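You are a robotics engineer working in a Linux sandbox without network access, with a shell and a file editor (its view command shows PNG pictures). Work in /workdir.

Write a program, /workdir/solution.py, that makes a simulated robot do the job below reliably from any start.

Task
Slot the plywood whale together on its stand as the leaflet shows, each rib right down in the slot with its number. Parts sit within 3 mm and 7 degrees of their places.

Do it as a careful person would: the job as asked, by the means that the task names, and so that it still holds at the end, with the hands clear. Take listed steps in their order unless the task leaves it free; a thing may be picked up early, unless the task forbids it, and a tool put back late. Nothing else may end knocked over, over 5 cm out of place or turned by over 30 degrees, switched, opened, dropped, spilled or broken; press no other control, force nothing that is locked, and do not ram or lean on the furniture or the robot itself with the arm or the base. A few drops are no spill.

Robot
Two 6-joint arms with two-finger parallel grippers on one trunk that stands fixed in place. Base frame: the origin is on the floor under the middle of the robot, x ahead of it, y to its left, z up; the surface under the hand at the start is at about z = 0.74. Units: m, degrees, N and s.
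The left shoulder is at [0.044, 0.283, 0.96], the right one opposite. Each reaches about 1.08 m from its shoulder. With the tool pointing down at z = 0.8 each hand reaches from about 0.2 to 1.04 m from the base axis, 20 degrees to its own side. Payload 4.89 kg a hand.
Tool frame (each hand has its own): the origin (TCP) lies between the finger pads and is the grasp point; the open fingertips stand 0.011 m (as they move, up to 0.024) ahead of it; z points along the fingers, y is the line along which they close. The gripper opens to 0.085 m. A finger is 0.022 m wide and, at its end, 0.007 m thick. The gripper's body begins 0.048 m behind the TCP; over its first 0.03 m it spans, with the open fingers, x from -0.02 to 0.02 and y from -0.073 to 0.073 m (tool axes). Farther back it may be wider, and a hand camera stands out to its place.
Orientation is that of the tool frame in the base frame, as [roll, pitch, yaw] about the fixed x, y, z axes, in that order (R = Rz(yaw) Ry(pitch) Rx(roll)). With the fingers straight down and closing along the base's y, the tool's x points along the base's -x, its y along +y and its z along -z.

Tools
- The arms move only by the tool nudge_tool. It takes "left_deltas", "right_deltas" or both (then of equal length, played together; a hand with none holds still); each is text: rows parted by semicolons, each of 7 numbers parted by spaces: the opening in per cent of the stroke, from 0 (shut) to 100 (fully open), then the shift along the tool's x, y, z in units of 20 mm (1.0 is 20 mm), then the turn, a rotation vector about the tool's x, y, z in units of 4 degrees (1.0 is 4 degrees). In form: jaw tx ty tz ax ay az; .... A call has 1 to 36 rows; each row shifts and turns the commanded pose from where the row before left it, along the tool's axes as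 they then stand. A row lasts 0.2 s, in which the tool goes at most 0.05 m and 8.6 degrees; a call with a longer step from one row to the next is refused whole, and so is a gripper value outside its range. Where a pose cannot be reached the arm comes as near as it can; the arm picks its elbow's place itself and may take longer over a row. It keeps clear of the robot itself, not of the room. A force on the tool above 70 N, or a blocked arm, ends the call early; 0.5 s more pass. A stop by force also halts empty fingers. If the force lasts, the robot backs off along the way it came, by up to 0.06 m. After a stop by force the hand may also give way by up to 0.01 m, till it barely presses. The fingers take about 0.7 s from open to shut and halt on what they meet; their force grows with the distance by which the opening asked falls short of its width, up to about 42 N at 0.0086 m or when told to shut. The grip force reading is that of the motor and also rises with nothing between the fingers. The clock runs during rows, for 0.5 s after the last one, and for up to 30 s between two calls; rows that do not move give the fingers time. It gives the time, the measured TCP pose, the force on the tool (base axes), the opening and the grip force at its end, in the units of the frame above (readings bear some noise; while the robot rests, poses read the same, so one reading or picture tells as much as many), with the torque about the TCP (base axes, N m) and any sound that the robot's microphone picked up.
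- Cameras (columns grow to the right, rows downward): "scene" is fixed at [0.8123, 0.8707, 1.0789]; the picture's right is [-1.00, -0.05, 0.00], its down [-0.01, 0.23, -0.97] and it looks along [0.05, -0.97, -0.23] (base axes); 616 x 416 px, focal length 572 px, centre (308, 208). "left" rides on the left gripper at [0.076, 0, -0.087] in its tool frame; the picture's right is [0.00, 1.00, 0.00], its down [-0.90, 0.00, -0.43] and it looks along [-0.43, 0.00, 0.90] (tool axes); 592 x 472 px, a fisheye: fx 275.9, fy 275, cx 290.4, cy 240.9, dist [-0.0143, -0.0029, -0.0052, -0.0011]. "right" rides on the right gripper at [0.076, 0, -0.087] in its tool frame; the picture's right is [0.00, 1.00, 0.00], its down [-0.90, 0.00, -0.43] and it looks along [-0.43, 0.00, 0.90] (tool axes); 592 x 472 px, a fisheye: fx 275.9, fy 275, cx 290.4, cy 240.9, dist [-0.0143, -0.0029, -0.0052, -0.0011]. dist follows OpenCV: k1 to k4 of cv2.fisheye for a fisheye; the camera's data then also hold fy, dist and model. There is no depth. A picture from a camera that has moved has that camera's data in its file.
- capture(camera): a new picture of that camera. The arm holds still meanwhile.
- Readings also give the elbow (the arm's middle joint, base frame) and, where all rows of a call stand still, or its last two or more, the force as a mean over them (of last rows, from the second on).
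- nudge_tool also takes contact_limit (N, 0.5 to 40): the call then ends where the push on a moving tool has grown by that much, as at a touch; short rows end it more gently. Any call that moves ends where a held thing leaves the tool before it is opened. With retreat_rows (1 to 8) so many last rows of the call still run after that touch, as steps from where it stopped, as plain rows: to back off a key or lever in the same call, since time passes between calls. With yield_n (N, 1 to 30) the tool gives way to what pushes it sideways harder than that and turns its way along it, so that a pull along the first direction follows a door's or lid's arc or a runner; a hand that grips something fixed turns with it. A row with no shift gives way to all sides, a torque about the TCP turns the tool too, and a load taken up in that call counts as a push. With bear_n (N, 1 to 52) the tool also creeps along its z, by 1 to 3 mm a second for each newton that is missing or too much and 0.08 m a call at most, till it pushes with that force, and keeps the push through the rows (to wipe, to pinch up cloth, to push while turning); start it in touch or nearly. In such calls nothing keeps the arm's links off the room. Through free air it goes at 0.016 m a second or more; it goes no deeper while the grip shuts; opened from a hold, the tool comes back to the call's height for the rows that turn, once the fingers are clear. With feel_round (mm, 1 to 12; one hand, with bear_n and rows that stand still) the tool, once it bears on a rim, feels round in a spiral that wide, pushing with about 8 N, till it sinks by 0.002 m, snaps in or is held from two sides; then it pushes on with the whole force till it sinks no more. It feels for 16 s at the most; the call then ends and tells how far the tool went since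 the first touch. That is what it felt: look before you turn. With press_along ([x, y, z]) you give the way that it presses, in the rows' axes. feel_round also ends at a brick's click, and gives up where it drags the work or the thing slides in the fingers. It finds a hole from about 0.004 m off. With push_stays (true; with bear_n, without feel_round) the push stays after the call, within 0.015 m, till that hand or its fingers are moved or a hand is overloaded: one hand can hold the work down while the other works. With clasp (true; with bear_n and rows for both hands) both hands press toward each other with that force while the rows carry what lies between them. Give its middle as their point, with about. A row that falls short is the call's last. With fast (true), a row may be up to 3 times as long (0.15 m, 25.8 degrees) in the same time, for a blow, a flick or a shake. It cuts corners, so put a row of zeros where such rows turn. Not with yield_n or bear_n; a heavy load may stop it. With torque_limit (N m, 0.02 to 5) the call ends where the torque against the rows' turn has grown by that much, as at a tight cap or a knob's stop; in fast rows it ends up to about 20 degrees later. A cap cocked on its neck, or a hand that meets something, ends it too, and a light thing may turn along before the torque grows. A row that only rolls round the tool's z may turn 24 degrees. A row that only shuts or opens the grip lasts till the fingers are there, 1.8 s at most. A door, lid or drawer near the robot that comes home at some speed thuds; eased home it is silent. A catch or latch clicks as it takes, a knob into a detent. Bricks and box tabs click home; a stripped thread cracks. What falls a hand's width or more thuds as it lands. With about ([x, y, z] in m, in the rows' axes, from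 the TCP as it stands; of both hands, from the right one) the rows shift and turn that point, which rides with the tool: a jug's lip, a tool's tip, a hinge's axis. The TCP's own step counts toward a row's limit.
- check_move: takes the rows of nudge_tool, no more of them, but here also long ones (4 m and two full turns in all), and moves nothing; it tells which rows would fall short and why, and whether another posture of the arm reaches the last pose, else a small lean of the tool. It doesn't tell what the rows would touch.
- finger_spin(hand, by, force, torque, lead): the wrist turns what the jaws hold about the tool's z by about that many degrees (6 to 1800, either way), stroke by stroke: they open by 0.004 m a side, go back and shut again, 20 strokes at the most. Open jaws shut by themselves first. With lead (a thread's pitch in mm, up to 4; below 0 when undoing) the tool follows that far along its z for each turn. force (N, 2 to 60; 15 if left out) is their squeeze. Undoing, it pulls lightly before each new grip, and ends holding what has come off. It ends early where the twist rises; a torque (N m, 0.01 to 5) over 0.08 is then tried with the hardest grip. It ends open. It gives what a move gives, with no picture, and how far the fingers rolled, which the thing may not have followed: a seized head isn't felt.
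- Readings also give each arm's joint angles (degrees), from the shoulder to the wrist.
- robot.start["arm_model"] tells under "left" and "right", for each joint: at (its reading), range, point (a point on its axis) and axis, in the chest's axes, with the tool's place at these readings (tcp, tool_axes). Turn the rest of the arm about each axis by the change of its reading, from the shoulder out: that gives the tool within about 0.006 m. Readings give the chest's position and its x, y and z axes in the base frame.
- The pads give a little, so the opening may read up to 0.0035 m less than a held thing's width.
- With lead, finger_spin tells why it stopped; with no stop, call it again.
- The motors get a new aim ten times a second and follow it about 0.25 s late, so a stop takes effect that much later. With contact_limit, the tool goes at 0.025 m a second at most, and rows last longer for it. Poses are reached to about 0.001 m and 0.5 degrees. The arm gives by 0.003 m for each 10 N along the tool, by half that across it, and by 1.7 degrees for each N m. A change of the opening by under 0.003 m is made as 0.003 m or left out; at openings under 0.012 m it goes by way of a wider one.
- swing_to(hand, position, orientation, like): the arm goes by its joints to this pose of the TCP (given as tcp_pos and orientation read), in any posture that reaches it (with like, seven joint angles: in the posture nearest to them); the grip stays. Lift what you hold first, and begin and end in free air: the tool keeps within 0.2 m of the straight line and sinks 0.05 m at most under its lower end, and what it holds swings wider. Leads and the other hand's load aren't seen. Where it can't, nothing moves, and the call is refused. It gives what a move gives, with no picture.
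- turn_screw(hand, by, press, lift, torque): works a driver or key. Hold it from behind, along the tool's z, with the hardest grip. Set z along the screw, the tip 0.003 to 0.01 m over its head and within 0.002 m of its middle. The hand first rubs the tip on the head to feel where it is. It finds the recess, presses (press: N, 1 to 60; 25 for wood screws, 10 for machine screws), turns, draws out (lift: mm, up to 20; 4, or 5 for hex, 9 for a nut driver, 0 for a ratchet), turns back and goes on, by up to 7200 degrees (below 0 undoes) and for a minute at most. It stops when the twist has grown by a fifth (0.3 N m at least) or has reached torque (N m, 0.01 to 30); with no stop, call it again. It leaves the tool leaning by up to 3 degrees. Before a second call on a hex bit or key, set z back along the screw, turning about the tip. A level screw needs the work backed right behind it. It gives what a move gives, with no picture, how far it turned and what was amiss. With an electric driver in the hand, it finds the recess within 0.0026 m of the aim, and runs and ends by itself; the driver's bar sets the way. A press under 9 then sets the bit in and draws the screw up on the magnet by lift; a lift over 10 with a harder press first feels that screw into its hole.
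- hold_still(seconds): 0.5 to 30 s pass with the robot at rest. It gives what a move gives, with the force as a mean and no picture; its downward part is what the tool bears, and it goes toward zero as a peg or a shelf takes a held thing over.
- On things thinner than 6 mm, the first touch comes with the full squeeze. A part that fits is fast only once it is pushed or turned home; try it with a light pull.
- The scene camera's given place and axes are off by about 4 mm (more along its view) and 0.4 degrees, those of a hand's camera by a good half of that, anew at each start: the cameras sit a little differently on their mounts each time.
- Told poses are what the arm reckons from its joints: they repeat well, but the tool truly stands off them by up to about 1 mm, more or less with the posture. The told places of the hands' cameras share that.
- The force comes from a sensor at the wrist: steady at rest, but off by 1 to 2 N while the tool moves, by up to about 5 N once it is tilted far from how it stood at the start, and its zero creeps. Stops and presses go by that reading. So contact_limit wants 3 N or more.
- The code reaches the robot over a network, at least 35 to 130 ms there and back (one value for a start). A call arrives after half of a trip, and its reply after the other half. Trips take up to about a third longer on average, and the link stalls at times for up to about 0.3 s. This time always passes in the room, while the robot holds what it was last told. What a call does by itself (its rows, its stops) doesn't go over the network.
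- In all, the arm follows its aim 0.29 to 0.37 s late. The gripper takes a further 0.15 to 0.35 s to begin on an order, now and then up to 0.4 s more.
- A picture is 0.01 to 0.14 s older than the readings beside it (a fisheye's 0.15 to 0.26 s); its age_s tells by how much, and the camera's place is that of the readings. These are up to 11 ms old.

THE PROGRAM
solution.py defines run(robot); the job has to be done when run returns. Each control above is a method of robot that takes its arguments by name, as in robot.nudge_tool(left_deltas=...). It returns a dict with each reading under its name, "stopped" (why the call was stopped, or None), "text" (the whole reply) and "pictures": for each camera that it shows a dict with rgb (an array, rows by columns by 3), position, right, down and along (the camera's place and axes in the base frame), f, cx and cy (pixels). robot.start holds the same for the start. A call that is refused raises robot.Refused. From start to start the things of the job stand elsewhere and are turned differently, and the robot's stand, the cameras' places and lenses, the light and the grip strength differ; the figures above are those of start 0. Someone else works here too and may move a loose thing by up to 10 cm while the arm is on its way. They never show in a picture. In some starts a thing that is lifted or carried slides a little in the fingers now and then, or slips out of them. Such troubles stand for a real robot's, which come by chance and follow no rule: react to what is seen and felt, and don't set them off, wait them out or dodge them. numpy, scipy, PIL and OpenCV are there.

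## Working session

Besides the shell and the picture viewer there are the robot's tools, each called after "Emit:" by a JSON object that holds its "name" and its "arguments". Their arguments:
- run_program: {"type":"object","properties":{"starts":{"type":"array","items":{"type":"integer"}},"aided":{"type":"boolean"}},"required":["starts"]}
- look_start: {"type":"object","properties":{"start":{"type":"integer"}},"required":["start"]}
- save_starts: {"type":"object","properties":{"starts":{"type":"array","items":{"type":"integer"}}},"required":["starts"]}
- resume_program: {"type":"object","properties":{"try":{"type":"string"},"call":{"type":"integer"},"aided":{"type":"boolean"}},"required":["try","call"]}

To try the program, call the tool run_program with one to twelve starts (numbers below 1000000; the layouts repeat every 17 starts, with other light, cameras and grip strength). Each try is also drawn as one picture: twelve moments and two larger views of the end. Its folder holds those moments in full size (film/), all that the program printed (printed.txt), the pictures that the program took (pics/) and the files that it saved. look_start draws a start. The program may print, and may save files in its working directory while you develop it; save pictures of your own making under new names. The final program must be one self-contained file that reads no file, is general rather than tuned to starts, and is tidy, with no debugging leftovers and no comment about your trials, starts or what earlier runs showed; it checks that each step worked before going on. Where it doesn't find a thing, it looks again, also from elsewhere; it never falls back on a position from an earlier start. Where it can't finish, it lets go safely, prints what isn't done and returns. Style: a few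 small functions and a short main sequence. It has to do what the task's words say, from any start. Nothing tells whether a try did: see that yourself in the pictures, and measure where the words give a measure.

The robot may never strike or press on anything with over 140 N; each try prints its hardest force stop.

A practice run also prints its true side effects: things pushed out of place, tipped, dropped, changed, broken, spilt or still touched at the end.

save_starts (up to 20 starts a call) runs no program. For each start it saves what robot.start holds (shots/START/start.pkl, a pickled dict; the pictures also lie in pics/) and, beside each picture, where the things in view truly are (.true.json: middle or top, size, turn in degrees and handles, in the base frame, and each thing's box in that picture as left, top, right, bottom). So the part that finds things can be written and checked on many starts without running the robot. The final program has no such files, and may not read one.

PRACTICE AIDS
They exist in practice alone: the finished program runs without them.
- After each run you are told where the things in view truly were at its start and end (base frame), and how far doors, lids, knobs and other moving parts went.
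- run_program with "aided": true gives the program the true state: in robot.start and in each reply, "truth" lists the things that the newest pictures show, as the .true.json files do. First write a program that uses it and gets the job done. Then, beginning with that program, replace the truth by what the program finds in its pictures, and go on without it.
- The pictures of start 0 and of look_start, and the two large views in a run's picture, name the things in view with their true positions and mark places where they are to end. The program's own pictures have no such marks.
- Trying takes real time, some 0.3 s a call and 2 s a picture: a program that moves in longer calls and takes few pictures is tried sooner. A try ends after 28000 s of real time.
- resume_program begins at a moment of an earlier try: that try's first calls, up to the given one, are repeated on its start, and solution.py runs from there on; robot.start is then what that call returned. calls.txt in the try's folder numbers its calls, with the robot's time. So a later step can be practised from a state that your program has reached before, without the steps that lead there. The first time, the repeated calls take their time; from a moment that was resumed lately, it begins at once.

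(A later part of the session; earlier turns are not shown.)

View /workdir/v/a.png

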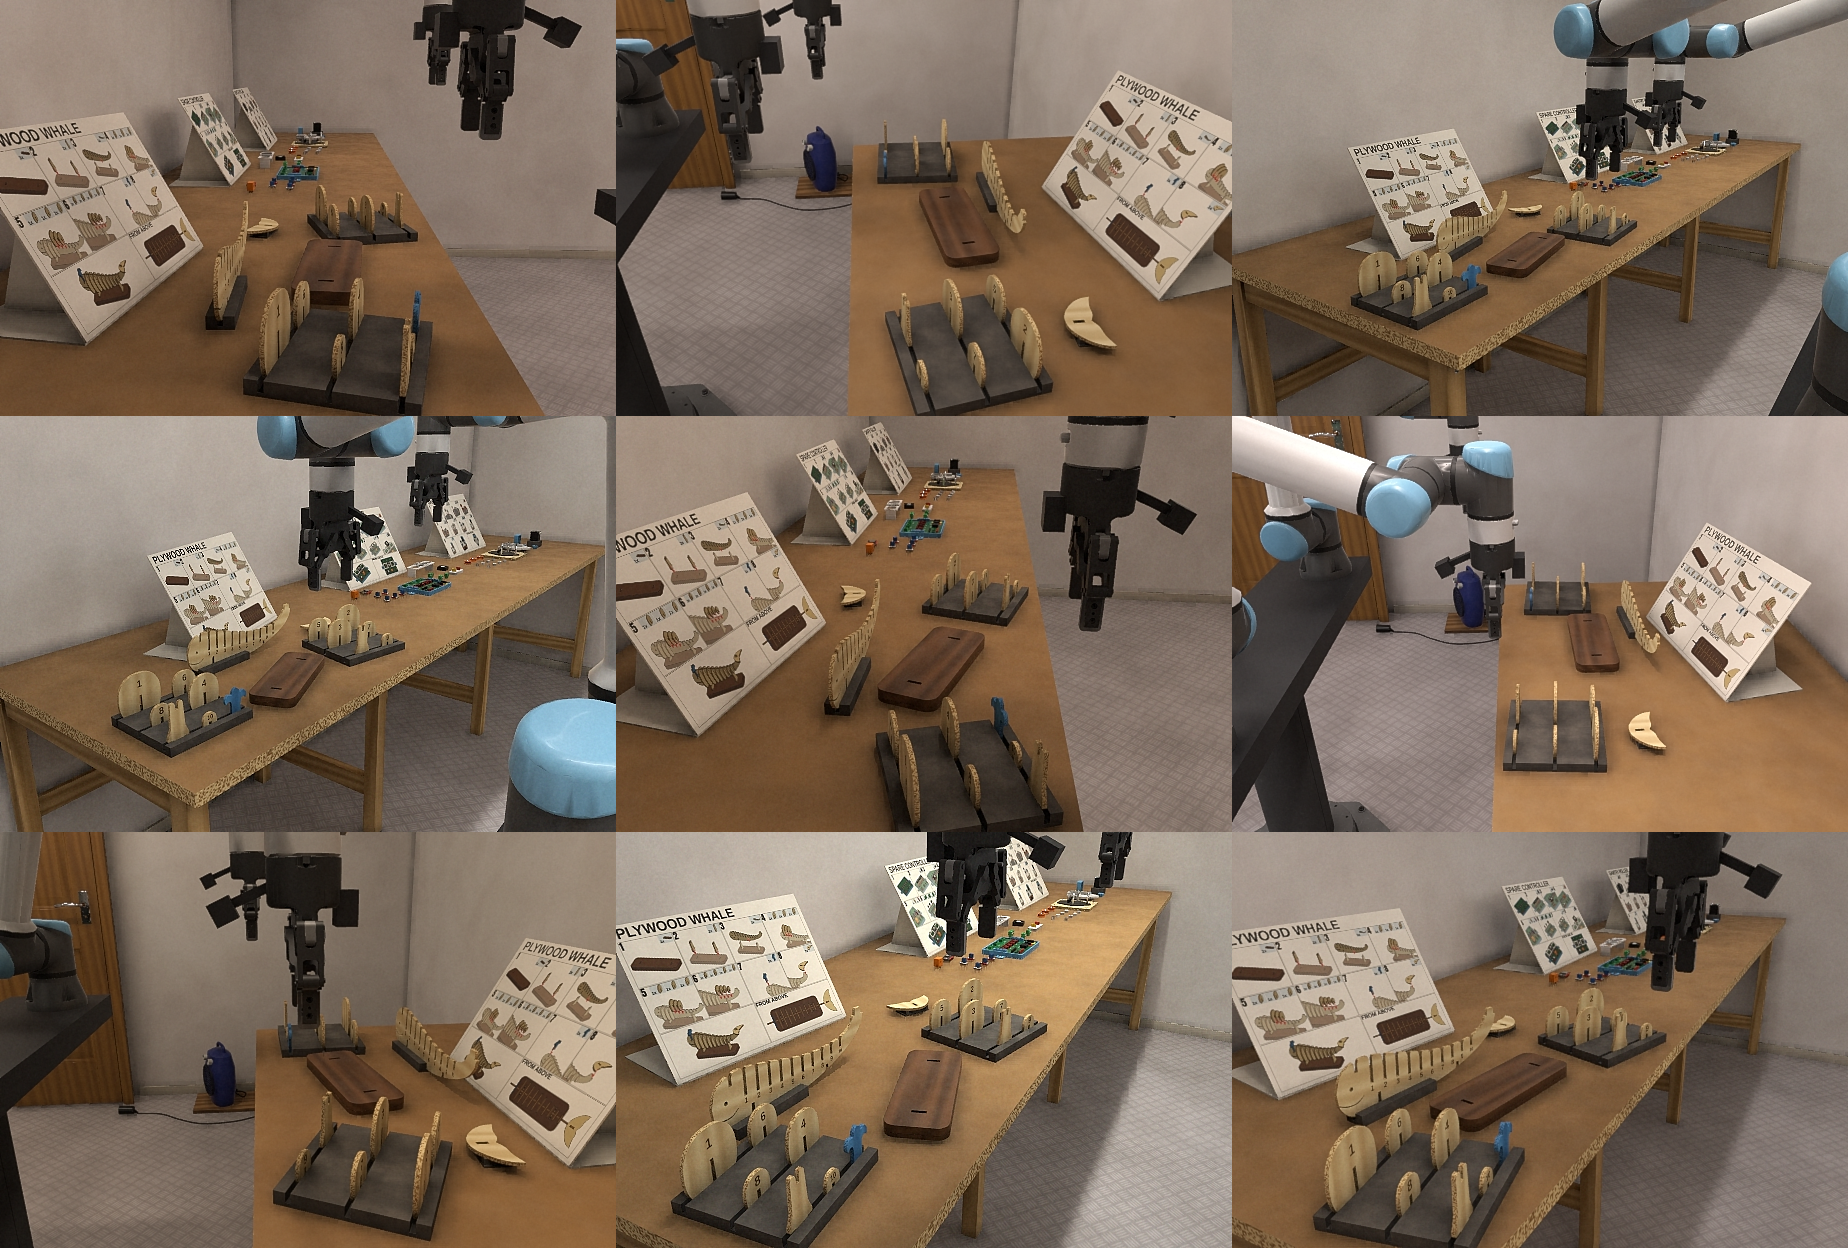

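View /workdir/v/b.png

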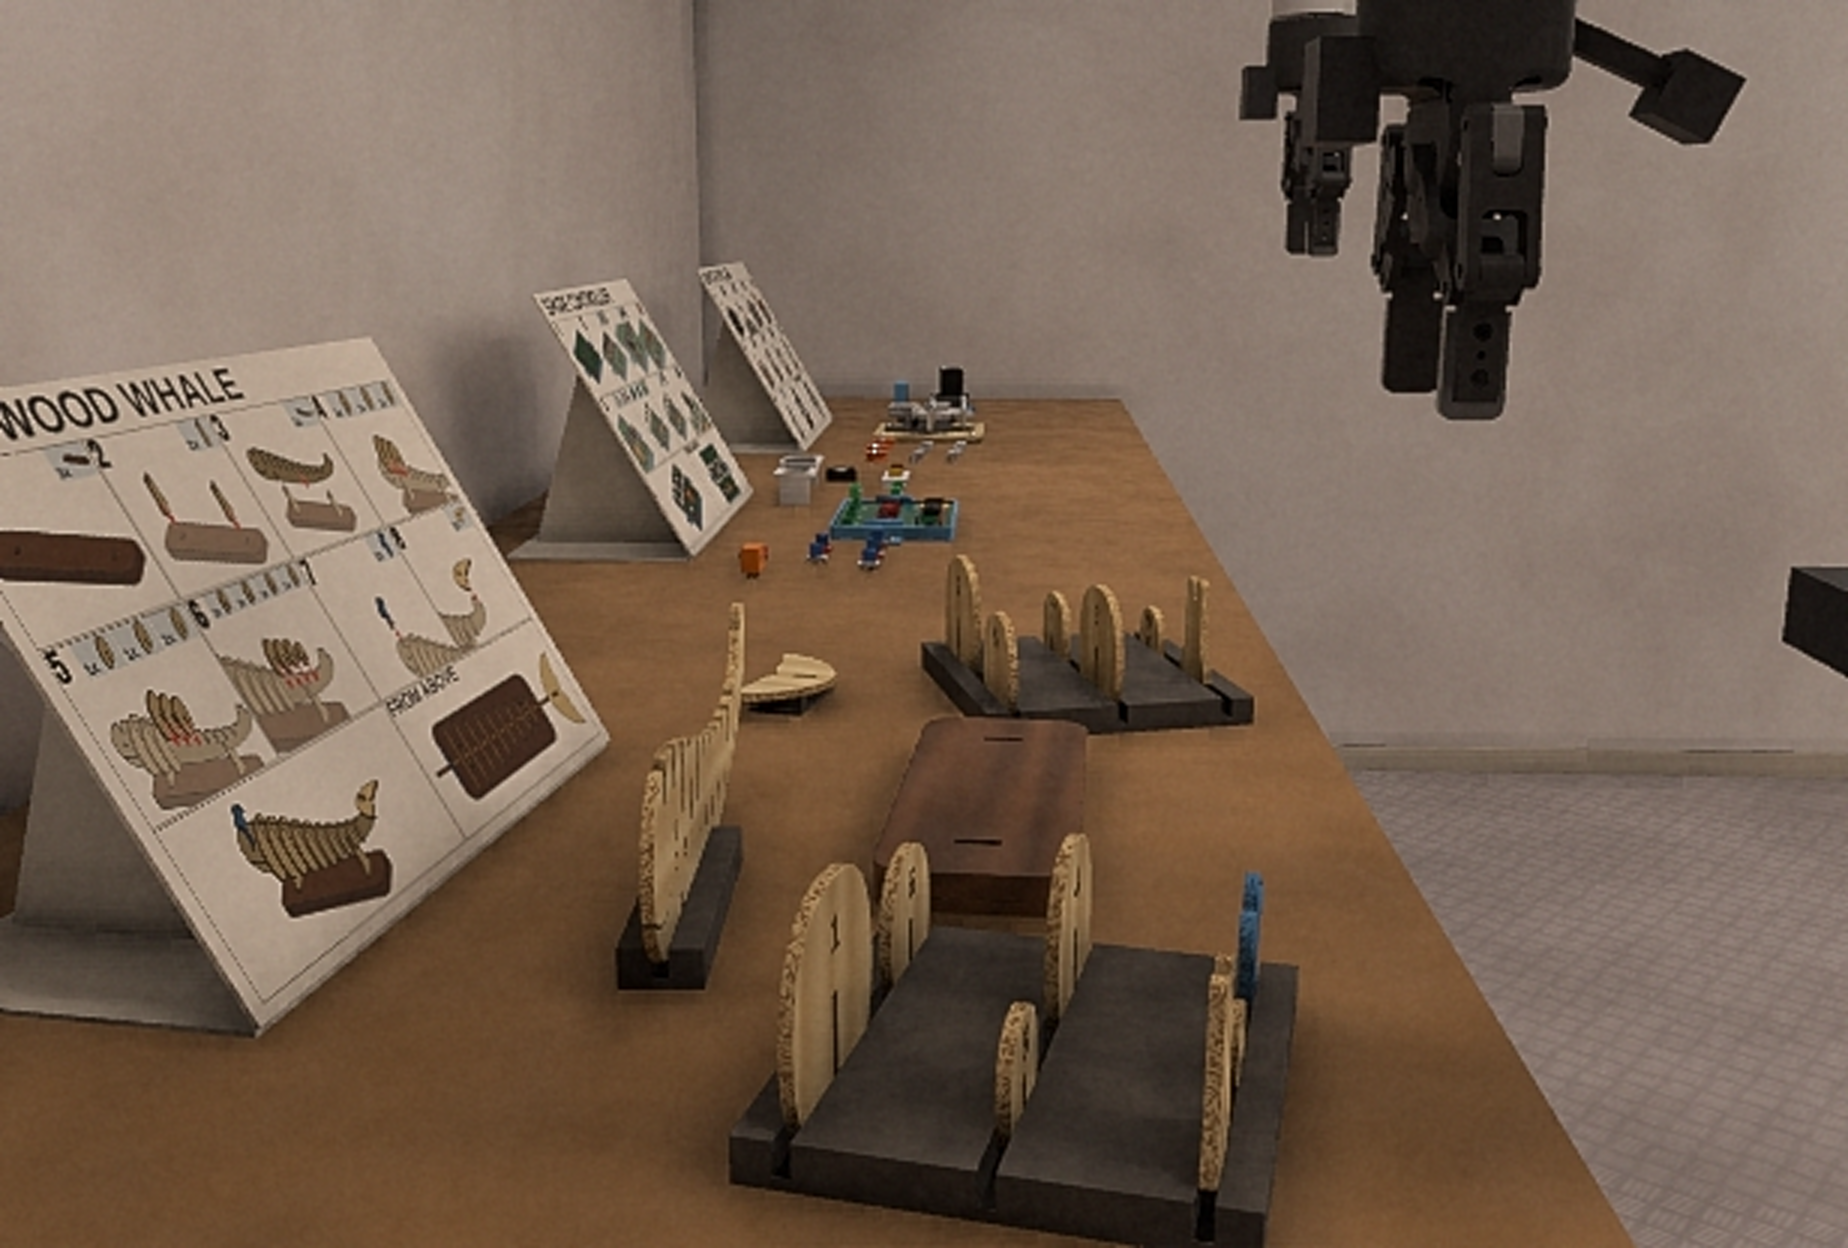

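```bash
cd /workdir; cat > tr.py <<'E'
import json,glob,numpy as np
def load(i):
    T={}
    for c in ['scene','left','right']:
        for t in json.load(open(f'shots/{i}/pics/000_{c}.true.json'))['things']:
            T[(t['name'],tuple(t['centre']))]=t
    return list(T.values())
E
python3 -c "
from tr import *
import pickle
np.set_printoptions(precision=3,suppress=True,linewidth=200)
for i in range(17):
    T=load(i)
    g=lambda n:[t for t in T if t['name']==n]
    s=pickle.load(open(f'shots/{i}/start.pkl','rb'))
    f=lambda t:'%.3f %.3f %4.0f'%(t['centre'][0],t['centre'][1],t['yaw'])
    print(i,len(T),'stand',f(g('whale stand')[0]),'| spine',f(g('whale spine')[0]),'| fl',f(g('tail fluke')[0]),'| posts',[f(p) for p in g('forked post')], s['left_tcp_pos'],s['right_tcp_pos'],s['chest position'])
for i in range(17):
    T=load(i)
    out=[]
    for p in [t for t in T if t['name']=='forked post']:
        a=np.radians(p['yaw']);R=np.array([[np.cos(a),np.sin(a)],[-np.sin(a),np.cos(a)]])
        for t in T:
            if t['name'] in('whale rib','water spout') and t['yaw']==p['yaw'] and abs(t['centre'][1]-p['centre'][1])<.2:
                d=R@(np.array(t['centre'][:2])-p['centre'][:2])*1000
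                out.append('%d:%.0f,%.0f'%(t['size'][1]*1000,d[0],d[1]))
    print(i,' '.join(out))
"
```

```text
0 16 stand 0.818 -0.063  -94 | spine 0.972 0.002  -87 | fl 0.963 -0.313  -13 | posts ['0.736 0.323  -12', '0.675 -0.324   15'] [0.651, 0.2162, 1.0233] [0.5935, -0.4151, 1.0648] [-0.0, -0.0, 0.9598]
1 16 stand 0.807 -0.068  -84 | spine 0.909 -0.015  -90 | fl 0.957 -0.387    0 | posts ['0.683 0.309   -3', '0.682 -0.389   10'] [0.5465, 0.1263, 1.0254] [0.4938, -0.349, 1.0679] [0.0001, -0.0, 0.96]
2 16 stand 0.828 -0.021  -79 | spine 1.008 -0.035  -78 | fl 1.052 -0.334  -30 | posts ['0.788 0.374    0', '0.724 -0.269    5'] [0.5468, 0.1254, 1.018] [0.6117, -0.3243, 1.0132] [-0.0001, -0.0001, 0.96]
3 16 stand 0.763 0.004  -68 | spine 0.961 -0.048  -89 | fl 0.946 -0.349   -2 | posts ['0.730 0.352   -2', '0.713 -0.220  -13'] [0.5417, 0.1436, 1.0406] [0.595, -0.3131, 1.0929] [0.0002, -0.0, 0.96]
4 16 stand 0.850 -0.111 -107 | spine 0.984 -0.109  -90 | fl 1.069 -0.420   14 | posts ['0.697 0.222   19', '0.725 -0.379  -16'] [0.661, 0.1713, 0.9862] [0.5395, -0.348, 1.0639] [-0.0001, -0.0001, 0.9599]
5 16 stand 0.832 0.028  -90 | spine 0.953 0.056  -87 | fl 0.887 -0.349    4 | posts ['0.695 0.374   -4', '0.641 -0.294   -4'] [0.5261, 0.1943, 1.0657] [0.6063, -0.3445, 1.0077] [-0.0, 0.0002, 0.96]
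6 16 stand 0.778 -0.079  -78 | spine 0.950 -0.025  -84 | fl 0.928 -0.360   -2 | posts ['0.672 0.261    1', '0.700 -0.330  -27'] [0.5977, 0.0614, 1.0199] [0.6587, -0.4555, 0.9896] [-0.0, 0.0001, 0.9602]
7 16 stand 0.743 -0.018  -70 | spine 0.944 0.077  -93 | fl 0.957 -0.358  -24 | posts ['0.724 0.348    5', '0.690 -0.255  -13'] [0.6039, 0.1377, 1.0727] [0.5275, -0.2844, 1.0906] [-0.0002, -0.0001, 0.96]
8 16 stand 0.844 0.052  -97 | spine 0.977 0.091  -96 | fl 1.018 -0.213   -6 | posts ['0.691 0.381   13', '0.729 -0.195  -16'] [0.5316, 0.1775, 1.0191] [0.6888, -0.3762, 1.0485] [-0.0001, -0.0001, 0.9601]
9 16 stand 0.758 0.006  -71 | spine 0.966 0.010  -87 | fl 0.984 -0.318    1 | posts ['0.694 0.377   -8', '0.720 -0.237   -4'] [0.6379, 0.1503, 1.019] [0.5704, -0.3158, 1.0581] [-0.0001, -0.0001, 0.9599]
10 16 stand 0.798 -0.043  -76 | spine 0.965 0.023  -79 | fl 0.963 -0.292   13 | posts ['0.673 0.287    0', '0.688 -0.357  -23'] [0.551, 0.1023, 1.0564] [0.6402, -0.3277, 1.0756] [0.0001, -0.0, 0.9599]
11 16 stand 0.760 0.037  -73 | spine 0.939 0.107  -90 | fl 1.045 -0.169   23 | posts ['0.699 0.370    5', '0.681 -0.204   -1'] [0.5405, 0.15, 1.0755] [0.6855, -0.3653, 0.9976] [-0.0001, -0.0, 0.9601]
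12 16 stand 0.873 -0.108  -88 | spine 0.975 -0.059  -93 | fl 1.068 -0.439   -6 | posts ['0.752 0.226   -1', '0.753 -0.404   18'] [0.5494, 0.1105, 1.0485] [0.6628, -0.4553, 1.0383] [0.0001, -0.0001, 0.9599]
13 16 stand 0.847 -0.050  -92 | spine 0.990 -0.074  -90 | fl 0.952 -0.388   23 | posts ['0.789 0.286   -4', '0.711 -0.264   -3'] [0.6106, 0.0951, 1.0645] [0.5724, -0.3999, 1.0821] [0.0001, 0.0001, 0.96]
14 16 stand 0.796 0.113  -68 | spine 0.955 0.139  -94 | fl 0.898 -0.181   23 | posts ['0.672 0.480   -1', '0.640 -0.158   -1'] [0.6211, 0.2622, 1.0292] [0.5374, -0.1598, 1.039] [-0.0002, 0.0, 0.9599]
15 16 stand 0.832 0.041 -101 | spine 1.020 -0.001  -89 | fl 0.957 -0.289   -7 | posts ['0.747 0.390    6', '0.712 -0.257   -1'] [0.521, 0.2065, 1.0603] [0.5117, -0.229, 1.0522] [0.0002, 0.0002, 0.96]
16 16 stand 0.856 0.044  -93 | spine 0.970 0.089  -97 | fl 0.994 -0.255   -5 | posts ['0.731 0.375    9', '0.750 -0.189    5'] [0.5354, 0.1651, 1.0298] [0.6992, -0.3166, 1.0336] [0.0, -0.0, 0.96]
0 96:150,-23 74:74,-123 60:150,-132 46:75,-18 32:0,-73 56:-1,-140 89:151,-87 81:75,10 67:150,20 53:75,-95 39:1,-90
1 96:149,-23 74:75,-123 60:150,-131 46:74,-18 32:-0,-73 56:-1,-140 89:149,-89 81:75,9 67:149,18 53:74,-95 39:-1,-90
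2 96:150,-23 74:75,-123 60:150,-131 46:75,-18 32:0,-73 56:0,-140 89:150,-88 81:75,9 67:150,20 53:75,-95 39:0,-89
3 96:150,-22 74:75,-122 60:150,-130 46:75,-17 32:-0,-73 56:-0,-140 89:151,-87 81:76,10 67:150,20 53:76,-94 39:1,-90
4 96:150,-24 74:75,-124 60:150,-132 46:75,-18 32:0,-73 56:-0,-139 89:151,-87 81:75,10 67:150,21 53:76,-95 39:1,-90
5 96:149,-25 74:74,-124 60:149,-133 46:74,-19 32:-1,-73 56:-1,-140 89:150,-89 81:76,9 67:150,19 53:75,-96 39:0,-90
6 96:150,-25 74:74,-124 60:149,-133 46:75,-18 32:-1,-73 56:-1,-140 89:150,-87 81:75,10 67:149,20 53:75,-94 39:-0,-90
7 96:151,-23 74:76,-123 60:151,-132 46:76,-19 32:1,-73 56:1,-141 89:151,-88 81:75,9 67:151,19 53:75,-95 39:0,-90
8 96:150,-23 74:74,-123 60:149,-131 46:75,-18 32:-0,-73 56:-0,-139 89:149,-89 81:74,9 67:150,19 53:74,-95 39:-1,-91
9 96:150,-23 74:75,-124 60:150,-131 46:75,-19 32:0,-73 56:-1,-139 89:150,-89 81:75,9 67:150,20 53:75,-95 39:0,-90
10 96:150,-23 74:75,-123 60:150,-131 46:75,-18 32:0,-73 56:0,-140 89:150,-87 81:75,10 67:150,20 53:75,-95 39:0,-90
11 96:151,-22 74:76,-123 60:150,-131 46:76,-18 32:1,-73 56:1,-140 89:150,-88 81:75,10 67:150,20 53:75,-95 39:-0,-90
12 96:150,-22 74:75,-123 60:150,-131 46:75,-18 32:0,-73 56:-1,-140 89:151,-87 81:75,10 67:150,21 53:76,-94 39:0,-89
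13 96:150,-23 74:76,-123 60:150,-131 46:75,-18 32:0,-73 56:1,-139 89:150,-87 81:75,10 67:149,21 53:75,-94 39:-0,-90
14 96:149,-24 74:74,-124 60:149,-132 46:74,-19 32:-1,-73 56:-2,-140 89:150,-88 81:75,9 67:150,20 53:75,-96 39:-0,-90
15 96:151,-22 74:76,-123 60:151,-130 46:76,-17 32:0,-72 56:1,-140 89:151,-87 81:75,10 67:150,21 53:76,-95 39:1,-90
16 96:150,-24 74:74,-124 60:149,-132 46:75,-19 32:-0,-73 56:-1,-141 89:150,-87 81:75,9 67:150,20 53:75,-95 39:0,-90
```

Emit:
{"name": "look_start", "arguments": {"start": 7}}

```text
clock: 0.0
left_tcp_pos: [0.6039, 0.1377, 1.0727]
left_orientation: [-180.0, 0.0, -180.0]
left_wrist_force: [0.0, 0.0, 0.0]
left_moment: [0.0, 0.0, 0.0]
left_width: 0.0853
left_grip_force: 0.1
left_joint angles: [14.8, 15.0, 0.0, 83.2, 98.2, 90.0, 14.8]
left_elbow: [0.1652, 0.385, 1.3711]
right_tcp_pos: [0.5275, -0.2844, 1.0906]
right_orientation: [179.9, -0.1, 179.9]
right_wrist_force: [0.0, 0.0, 0.0]
right_moment: [0.0, 0.0, 0.0]
right_width: 0.0853
right_grip_force: 0.0
right_joint angles: [0.2, -2.7, 0.0, 100.3, 97.5, 89.9, 0.2]
right_elbow: [0.04, -0.413, 1.3851]
chest position: [-0.0002, -0.0001, 0.96]
chest axes: [[1.0, -0.0002, 0.0], [0.0002, 1.0, 0.0], [0.0, 0.0, 1.0]]
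pictures: runs/002_start7/pics/000_scene.png, runs/002_start7/pics/000_right.png, runs/002_start7/pics/000_left.png
```

```bash
cd /workdir; cat > mot.py <<'E'
import numpy as np, pickle, time, os
from scipy.spatial.transform import Rotation as Rot
np.set_printoptions(precision=4,suppress=True,linewidth=200)
def down(yaw,pitch=0,roll=0):
    return Rot.from_euler('z',yaw,degrees=True).as_matrix()@np.diag([-1.,1,-1])@Rot.from_euler('yx',[pitch,roll],degrees=True).as_matrix()
class Arm:
    def __init__(s,robot,side,log):
        s.r=robot;s.side=side;s.jaw=100;s.log=log;s.read(robot.start);s.cp=s.p.copy();s.cR=s.R.copy()
    def read(s,o):
        s.o=o;s.p=np.array(o[s.side+'_tcp_pos']);s.R=Rot.from_euler('xyz',o[s.side+'_orientation'],degrees=True).as_matrix()
        s.f=np.array(o[s.side+'_wrist_force']);s.m=np.array(o[s.side+'_moment']);s.w=o[s.side+'_width']
    def rows(s,p,R,jaw,step=.04,turn=7):
        dv=Rot.from_matrix(s.cR.T@R).as_rotvec()
        n=int(max(1,np.ceil(np.linalg.norm(p-s.cp)/step),np.ceil(np.degrees(np.linalg.norm(dv))/turn)))
        out=[]
        for i in range(n):
            Ri=s.cR@Rot.from_rotvec(dv*i/n).as_matrix()
            out.append([jaw,*(Ri.T@(p-s.cp)/n/.02),*(np.degrees(dv)/n/4)])
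        s.cp=np.array(p,float);s.cR=R.copy()
        return out
    def play(s,rows,**k):
        for i in range(0,len(rows),36):
            o=s.r.nudge_tool(**{s.side+'_deltas':';'.join(' '.join('%.5f'%v for v in r) for r in rows[i:i+36])},**k)
            s.read(o)
            if o['stopped']: print('STOP',o['stopped']);s.cp=s.p.copy();s.cR=s.R.copy();break
        return o
    def go(s,p=None,R=None,jaw=None,step=.04,wait=0,**k):
        if jaw is not None:s.jaw=jaw
        p=s.cp if p is None else np.array(p,float);R=s.cR if R is None else R
        o=s.play(s.rows(p,R,s.jaw,step)+[[s.jaw,0,0,0,0,0,0]]*wait,**k)
        print(s.side,'t',o['clock'],'at',s.p,'err mm',(s.p-p)*1e3,'deg',np.degrees(Rot.from_matrix(s.R@R.T).as_rotvec()).round(2),'F',s.f,'M',s.m,'w',s.w,'pics',list(o.get('pictures',{})))
        return o
    def snap(s,name,cam=None):
        cam=cam or s.side
        o=s.r.capture(camera=cam)
        s.log.append(dict(name=name,cam=cam,pic=o['pictures'][cam],o={k:v for k,v in o.items() if k!='pictures'}))
        return o
E
cat > body.py <<'E'
def run(robot):
    print(os.getcwd(),os.listdir('.'),os.path.exists('/workdir/mot.py'))
    log=[];L=Arm(robot,'left',log);R=Arm(robot,'right',log)
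    t=time.time()
    o=L.go([.85,0.0,1.05],down(0,-25),wait=2);print(o['text']);print(time.time()-t)
    o=L.snap('leaf0');print(o['text']);print(time.time()-t)
    L.go([.98,0.05,0.98],down(0,-25),wait=2);L.snap('leaf1')
    L.go([.98,-0.08,0.98],down(0,-25),wait=2);L.snap('leaf2')
    L.go([.98,0.15,0.98],down(0,-25),wait=2);L.snap('leaf3')
    L.go([.88,0.0,0.95],down(0),wait=2);L.snap('spine0')
    for y in (-.12,-.04,.04,.12):
        L.go([.88,y,0.84],down(0,-10),wait=2);L.snap('spine')
    L.go([.82,0,0.88],down(0),wait=2);L.snap('stand')
    L.go([.80,0.22,0.93],down(0),wait=2);L.snap('rack')
    R.go([.80,-0.33,0.93],down(0),wait=2);R.snap('rack')
    R.go([.97,-0.31,0.88],down(0),wait=2);R.snap('fluke')
    pickle.dump(log,open('log.pkl','wb'))
E
cat mot.py body.py > solution.py
```

```text
(no output)
```

Emit:
{"name": "run_program", "arguments": {"starts": [0], "aided": true}}

```text
start 0: the program ran to its end; ended at 25 s after 26 calls; force stops 0; side effects: none; picture: runs/003_start0/film.png
truly, at the start (base frame, m): whale stand middle [0.818, -0.063, 0.752], turned -94.0 degrees; forked post middle [0.736, 0.323, 0.788], turned -12.0 degrees; forked post middle [0.675, -0.324, 0.788], turned 15.0 degrees; whale spine middle [0.972, 0.002, 0.798], turned -87.0 degrees; whale rib middle [0.878, 0.269, 0.793], turned -12.0 degrees; whale rib middle [0.843, -0.369, 0.791], turned 15.0 degrees; whale rib middle [0.745, -0.295, 0.788], turned 15.0 degrees; whale rib middle [0.783, 0.187, 0.785], turned -12.0 degrees; whale rib middle [0.815, -0.266, 0.782], turned 15.0 degrees; whale rib middle [0.855, 0.163, 0.778], turned -12.0 degrees; whale rib middle [0.772, -0.396, 0.775], turned 15.0 degrees; whale rib middle [0.806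, 0.29, 0.771], turned -12.0 degrees; whale rib middle [0.699, -0.411, 0.768], turned 15.0 degrees; whale rib middle [0.721, 0.252, 0.764], turned -12.0 degrees; water spout middle [0.706, 0.186, 0.779], turned -12.0 degrees; tail fluke middle [0.963, -0.313, 0.757], turned -13.0 degrees
truly, at the end (base frame, m): whale stand middle [0.818, -0.063, 0.752], turned -94.0 degrees; forked post middle [0.736, 0.324, 0.788], turned -12.0 degrees; forked post middle [0.675, -0.324, 0.788], turned 15.0 degrees; whale spine middle [0.972, 0.002, 0.798], turned -87.0 degrees; whale rib middle [0.885, 0.307, 0.793], turned -12.0 degrees; whale rib middle [0.843, -0.369, 0.791], turned 15.0 degrees; whale rib middle [0.745, -0.295, 0.788], turned 15.0 degrees; whale rib middle [0.784, 0.188, 0.785], turned -12.0 degrees; whale rib middle [0.815, -0.266, 0.782], turned 15.0 degrees; whale rib middle [0.855, 0.165, 0.778], turned -12.0 degrees; whale rib middle [0.772, -0.396, 0.775], turned 15.0 degrees; whale rib middle [0.805, 0.291, 0.771], turned -12.0 degrees; whale rib middle [0.699, -0.411, 0.768], turned 15.0 degrees; whale rib middle [0.721, 0.253, 0.764], turned -12.0 degrees; water spout middle [0.707, 0.187, 0.779], turned -12.0 degrees; tail fluke middle [0.963, -0.313, 0.757], turned -13.0 degrees
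ist_force: [1.4, 0.4, -1.6]
left_mean force: [2.23, 0.28, -1.13]
left_moment: [-0.07, 0.1, -0.05]
left_width: 0.0853
left_grip_force: 0.0
left_joint angles: [21.9, 47.0, 0.0, 46.0, 116.4, 99.1, 19.9]
left_elbow: [0.3458, 0.298, 1.2501]
right_tcp_pos: [0.5934, -0.4154, 1.0648]
right_orientation: [-180.0, 0.1, 179.9]
right_wrist_force: [0.1, 0.2, 0.3]
right_mean force: [0.08, 0.3, 0.21]
right_moment: [-0.03, 0.02, 0.01]
right_width: 0.0853
right_grip_force: 0.1
right_joint angles: [-14.1, 4.3, 0.0, 97.1, 101.4, 90.0, -14.0]
right_elbow: [0.0931, -0.4211, 1.384]
left joints allow a turn about the tool's z of: [190.0, -150.0]
chest position: [-0.0, -0.0, 0.9598]
chest axes: [[1.0, -0.0001, 0.0], [0.0001, 1.0, 0.0], [0.0, 0.0, 1.0]]
0.9902172088623047
taken
1.6951522827148438
left t 4.7 at [0.9774 0.0513 0.9792] err mm [-2.6  1.3 -0.8] deg [-0.  -0.2 -0.1] F [ 1.1  0.  -1.8] M [-0.02  0.04 -0.02] w 0.0853 pics []
left t 5.6 at [0.9774 0.0514 0.9793] err mm [ -2.6 131.4  -0.7] deg [-0.  -0.2 -0.1] F [ 1.   0.2 -1.6] M [-0.05  0.04 -0.03] w 0.0853 pics []
left t 8.0 at [0.9781 0.2807 0.9788] err mm [ -1.9 130.7  -1.2] deg [-0.  -0.2 -0.1] F [ 1.8  0.3 -1.8] M [-0.05  0.12 -0.04] w 0.0853 pics []
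left t 10.0 at [0.8774 0.1308 0.9488] err mm [ -2.6 130.8  -1.2] deg [-0.2 -0.5 -0. ] F [-0.7  0.5 -0.9] M [-0.05 -0.08  0.  ] w 0.0853 pics []
left t 12.1 at [0.878  0.0103 0.8391] err mm [ -2.  130.3  -0.9] deg [-0.1  -0.2   0.08] F [ 0.8  0.1 -0.7] M [-0.01  0.12  0.  ] w 0.0853 pics []
left t 13.6 at [0.8785 0.0907 0.8389] err mm [ -1.5 130.7  -1.1] deg [-0.1  -0.2   0.08] F [ 0.6 -0.1 -0.6] M [0.   0.06 0.  ] w 0.0853 pics []
left t 15.1 at [0.8786 0.1705 0.8384] err mm [ -1.4 130.5  -1.6] deg [-0.1  -0.2   0.08] F [ 0.6 -0.4 -0.9] M [0.04 0.06 0.01] w 0.0853 pics []
left t 16.7 at [0.8796 0.2505 0.8426] err mm [ -0.4 130.5   2.6] deg [ 0.29 -0.5  -0.05] F [ 2.7 -3.5  6.1] M [ 0.26  0.01 -0.06] w 0.0848 pics []
left t 18.6 at [0.8184 0.1308 0.8785] err mm [ -1.6 130.8  -1.5] deg [-0.2 -0.2 -0. ] F [ 0.3 -0.3 -0.7] M [0.04 0.06 0.01] w 0.0853 pics []
left t 20.9 at [0.7986 0.3514 0.9278] err mm [ -1.4 131.4  -2.2] deg [-0.2 -0.2 -0. ] F [ 0.5 -0.4 -0.9] M [0.06 0.06 0.02] w 0.0853 pics []
right t 23.4 at [ 0.8004 -0.33    0.9298] err mm [ 0.4  0.  -0.2] deg [-0.  -0.1  0. ] F [ 0.  -0.1  0.2] M [0.   0.01 0.  ] w 0.0853 pics []
right t 25.2 at [ 0.9646 -0.3103  0.8803] err mm [-5.4 -0.3  0.3] deg [-0.  -0.1  0. ] F [0.3 0.2 0.7] M [-0.04  0.06 -0.02] w 0.0853 pics []
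```

```bash
cd /workdir/runs/003_start0; ls . pics film; head -22 printed.txt; cut -c1-400 calls.txt | head -12; python3 -c "
import pickle
L=pickle.load(open('log.pkl','rb'))
print(L[2]['o'])" | cut -c1-900
```

```text
.:
calls.txt
film
film.png
log.pkl
pics
printed.txt
solution.py

film:
00_0s.png
01_0s.png
02_6s.png
03_6s.png
04_12s.png
05_12s.png
06_19s.png
07_19s.png
08_25s.png
09_25s.png
10_25s.png
11_25s.png

pics:
000_left.json
000_left.png
000_right.json
000_right.png
000_scene.json
000_scene.png
002_left.json
002_left.png
004_left.json
004_left.png
007_left.json
007_left.png
009_left.json
009_left.png
011_left.json
011_left.png
014_left.json
014_left.png
016_left.json
016_left.png
018_left.json
018_left.png
020_left.json
020_left.png
023_left.json
023_left.png
025_left.json
025_left.png
027_right.json
027_right.png
030_right.json
030_right.png
/workdir/runs/003_start0 ['.link', 'solution.py', 'printed.txt', 'pics'] True
left t 2.7 at [ 0.8494 -0.0001  1.0499] err mm [-0.6 -0.1 -0.1] deg [ 0.09 -0.1  -0.06] F [ 1.4  0.4 -1.6] M [-0.07  0.1  -0.05] w 0.0853 pics []
clock: 2.7
left_tcp_pos: [0.8494, -0.0001, 1.0499]
left_orientation: [179.9, 25.1, 179.9]
left_wrist_force: [1.4, 0.4, -1.6]
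left_mean force: [2.23, 0.28, -1.13]
left_moment: [-0.07, 0.1, -0.05]
left_width: 0.0853
left_grip_force: 0.0
left_joint angles: [21.9, 47.0, 0.0, 46.0, 116.4, 99.1, 19.9]
left_elbow: [0.3458, 0.298, 1.2501]
right_tcp_pos: [0.5934, -0.4154, 1.0648]
right_orientation: [-180.0, 0.1, 179.9]
right_wrist_force: [0.1, 0.2, 0.3]
right_mean force: [0.08, 0.3, 0.21]
right_moment: [-0.03, 0.02, 0.01]
right_width: 0.0853
right_grip_force: 0.1
right_joint angles: [-14.1, 4.3, 0.0, 97.1, 101.4, 90.0, -14.0]
right_elbow: [0.0931, -0.4211, 1.384]
left joints allow a turn about the tool's z of: [190.0, -150.0]
1 2.7 s nudge_tool
2 2.7 s capture
3 4.7 s nudge_tool
4 4.7 s capture
5 5.6 s nudge_tool
6 5.6 s capture
7 8.0 s nudge_tool
8 8.0 s capture
9 10.0 s nudge_tool
10 10.1 s capture
11 12.1 s nudge_tool
12 12.2 s capture
{'stopped': None, 'text': 'taken', 'taken': '', 'truth': [{'name': 'whale stand', 'centre': [0.818, -0.063, 0.752], 'size': [0.27, 0.104, 0.024], 'yaw': -94.0, 'tilt': 0, 'foot_top_z': [0.74, 0.764]}, {'name': 'forked post', 'centre': [0.736, 0.323, 0.788], 'size': [0.006, 0.046, 0.085], 'yaw': -12.0, 'tilt': 0, 'foot_top_z': [0.746, 0.831]}, {'name': 'forked post', 'centre': [0.675, -0.324, 0.788], 'size': [0.006, 0.046, 0.085], 'yaw': 15.0, 'tilt': 0, 'foot_top_z': [0.746, 0.831]}, {'name': 'whale spine', 'centre': [0.972, 0.002, 0.798], 'size': [0.37, 0.006, 0.11], 'yaw': -87.0, 'tilt': 3, 'foot_top_z': [0.733, 0.864]}, {'name': 'whale rib', 'centre': [0.878, 0.269, 0.793], 'size': [0.006, 0.096, 0.094], 'yaw': -12.0, 'tilt': 0, 'foot_top_z': [0.746, 0.84]}, {'name': 'whale rib', 'centre': [0.843, -0.369, 0.791], 'size': [0.006, 0.089, 0.09], 'yaw': 15.0, 'tilt': 0, 'foot_top_z': [0.7
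```

```bash
cd /workdir; cat > rect.py <<'E'
import numpy as np,cv2,pickle
def proj(pic,P):
    R=np.array([pic['right'],pic['down'],pic['along']]);q=(P-pic['position'])@R.T
    if 'dist' not in pic: return np.stack([pic['cx']+pic['f']*q[...,0]/q[...,2],pic['cy']+pic['f']*q[...,1]/q[...,2]],-1)
    r=np.hypot(q[...,0],q[...,1])+1e-12;t=np.arctan2(r,q[...,2]);k=pic['dist'];t2=t*t
    d=t*(1+t2*(k[0]+t2*(k[1]+t2*(k[2]+t2*k[3]))))/r
    return np.stack([pic['cx']+pic['f']*d*q[...,0],pic['cy']+pic['fy']*d*q[...,1]],-1)
def plane(pic,o,u,v,ur,vr,res):
    U,V=np.meshgrid(np.arange(ur[0],ur[1],res),np.arange(vr[1],vr[0],-res))
    P=np.array(o)+U[...,None]*np.array(u)+V[...,None]*np.array(v)
    m=proj(pic,P).astype(np.float32)
    return cv2.remap(np.ascontiguousarray(pic['rgb'][...,::-1]),m[...,0],m[...,1],cv2.INTER_CUBIC)
def pin(pic,f=500,w=1000,h=800):
    return plane(pic,pic['position']+pic['along'],pic['right'],-pic['down'],(-w/2/f,w/2/f),(-h/2/f,h/2/f),1/f)
def grid(ims,n):
    ims=list(ims)
    while len(ims)%n: ims.append(ims[0]*0)
    return np.vstack([np.hstack(ims[i:i+n]) for i in range(0,len(ims),n)])
E
python3 -c "
from rect import *
L=pickle.load(open('runs/003_start0/log.pkl','rb'))
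cv2.imwrite('v/a.png',grid([l['pic']['rgb'][::-1,::-1,::-1] for l in L if l is not L[2]],3))
"
```

```text
(no output)
```

View /workdir/v/a.png

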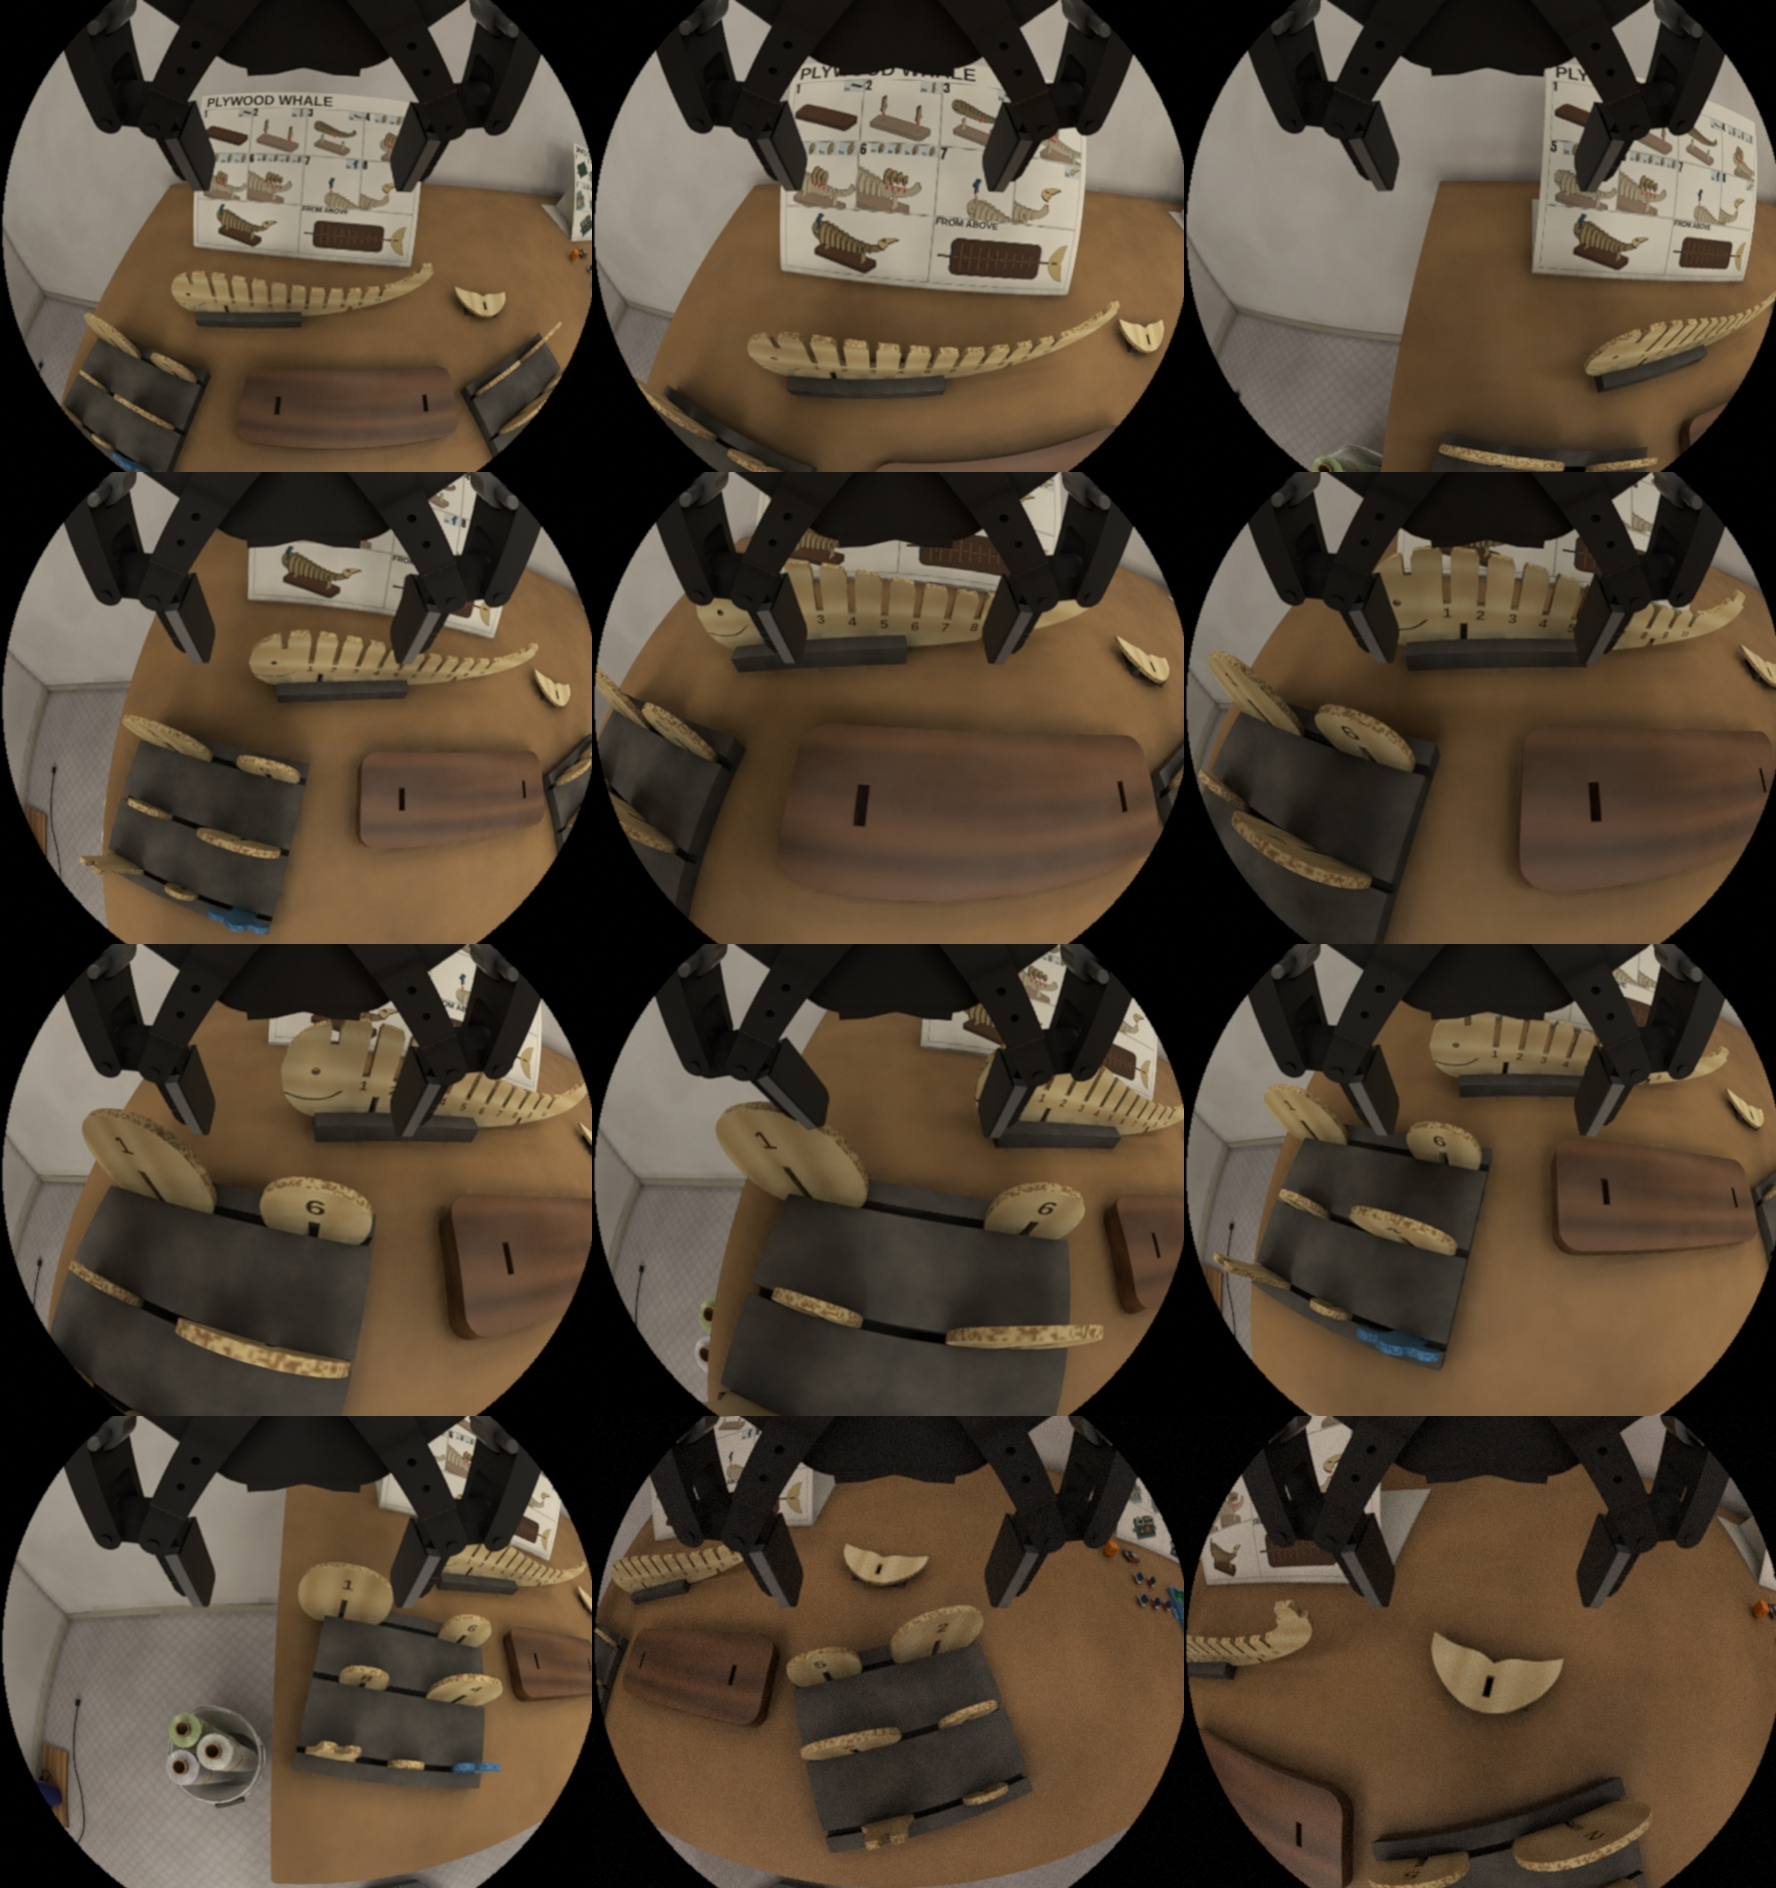

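```bash
cd /workdir; python3 -c "
from rect import *
L=pickle.load(open('runs/003_start0/log.pkl','rb'))
p=L[1]['pic']
a=cv2.resize(p['rgb'][::-1,::-1,::-1][50:305,175:510],None,fx=4,fy=4,interpolation=cv2.INTER_LANCZOS4)
a=cv2.addWeighted(a,2.2,cv2.GaussianBlur(a,(0,0),4),-1.0,0)
cv2.imwrite('v/a.png',a)
"
cat > kin.py <<'E'
import numpy as np,pickle
from scipy.spatial.transform import Rotation as Rot
from scipy.optimize import least_squares
np.set_printoptions(precision=4,suppress=True,linewidth=200)
def fk(m,q,chest=np.array([0,0,.96])):
    R=np.eye(3);t=np.zeros(3)
    for i in range(7):
        a=np.array(m['axis'][i]);n=np.linalg.norm(a)
        if n<.5: continue
        Ri=Rot.from_rotvec(a/n*np.radians(q[i]-m['at'][i])).as_matrix();p=np.array(m['point'][i])
        t=t+R@(p-Ri@p);R=R@Ri
    return R@np.array(m['tcp'])+t+chest,R@np.array(m['tool_axes']).T
E
python3 -c "
from kin import *
s=pickle.load(open('shots/0/start.pkl','rb'));m=s['arm_model']['left']
print(fk(m,[21.9, 47.0, 0.0, 46.0, 116.4, 99.1, 19.9]))
for side in ('left','right'):
  m=dict(s['arm_model'][side])
  P=np.array(m['point']);print(np.linalg.norm(np.diff(P,axis=0),axis=1),np.linalg.norm(P[-1]-m['tcp']))
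  print(fk(m,[0,0,0,90,90,90,0]))
"
```

```text
(array([ 0.8491, -0.0004,  1.0497]), array([[-0.9062,  0.0017,  0.4228],
       [ 0.0021,  1.    ,  0.0005],
       [-0.4228,  0.0014, -0.9062]]))
[0.138  0.     0.4447 0.392  0.1271 0.1414] 0.14200007042251778
(array([0.552, 0.286, 1.143]), array([[-1.    , -0.    , -0.0001],
       [ 0.    ,  1.    , -0.    ],
       [ 0.0001, -0.    , -1.    ]]))
[0.138  0.     0.4448 0.392  0.1271 0.1414] 0.14210017593233304
(array([ 0.552 , -0.286 ,  1.1429]), array([[-1.    ,  0.0001,  0.    ],
       [ 0.0001,  1.    ,  0.0001],
       [-0.    ,  0.0001, -1.    ]]))
```

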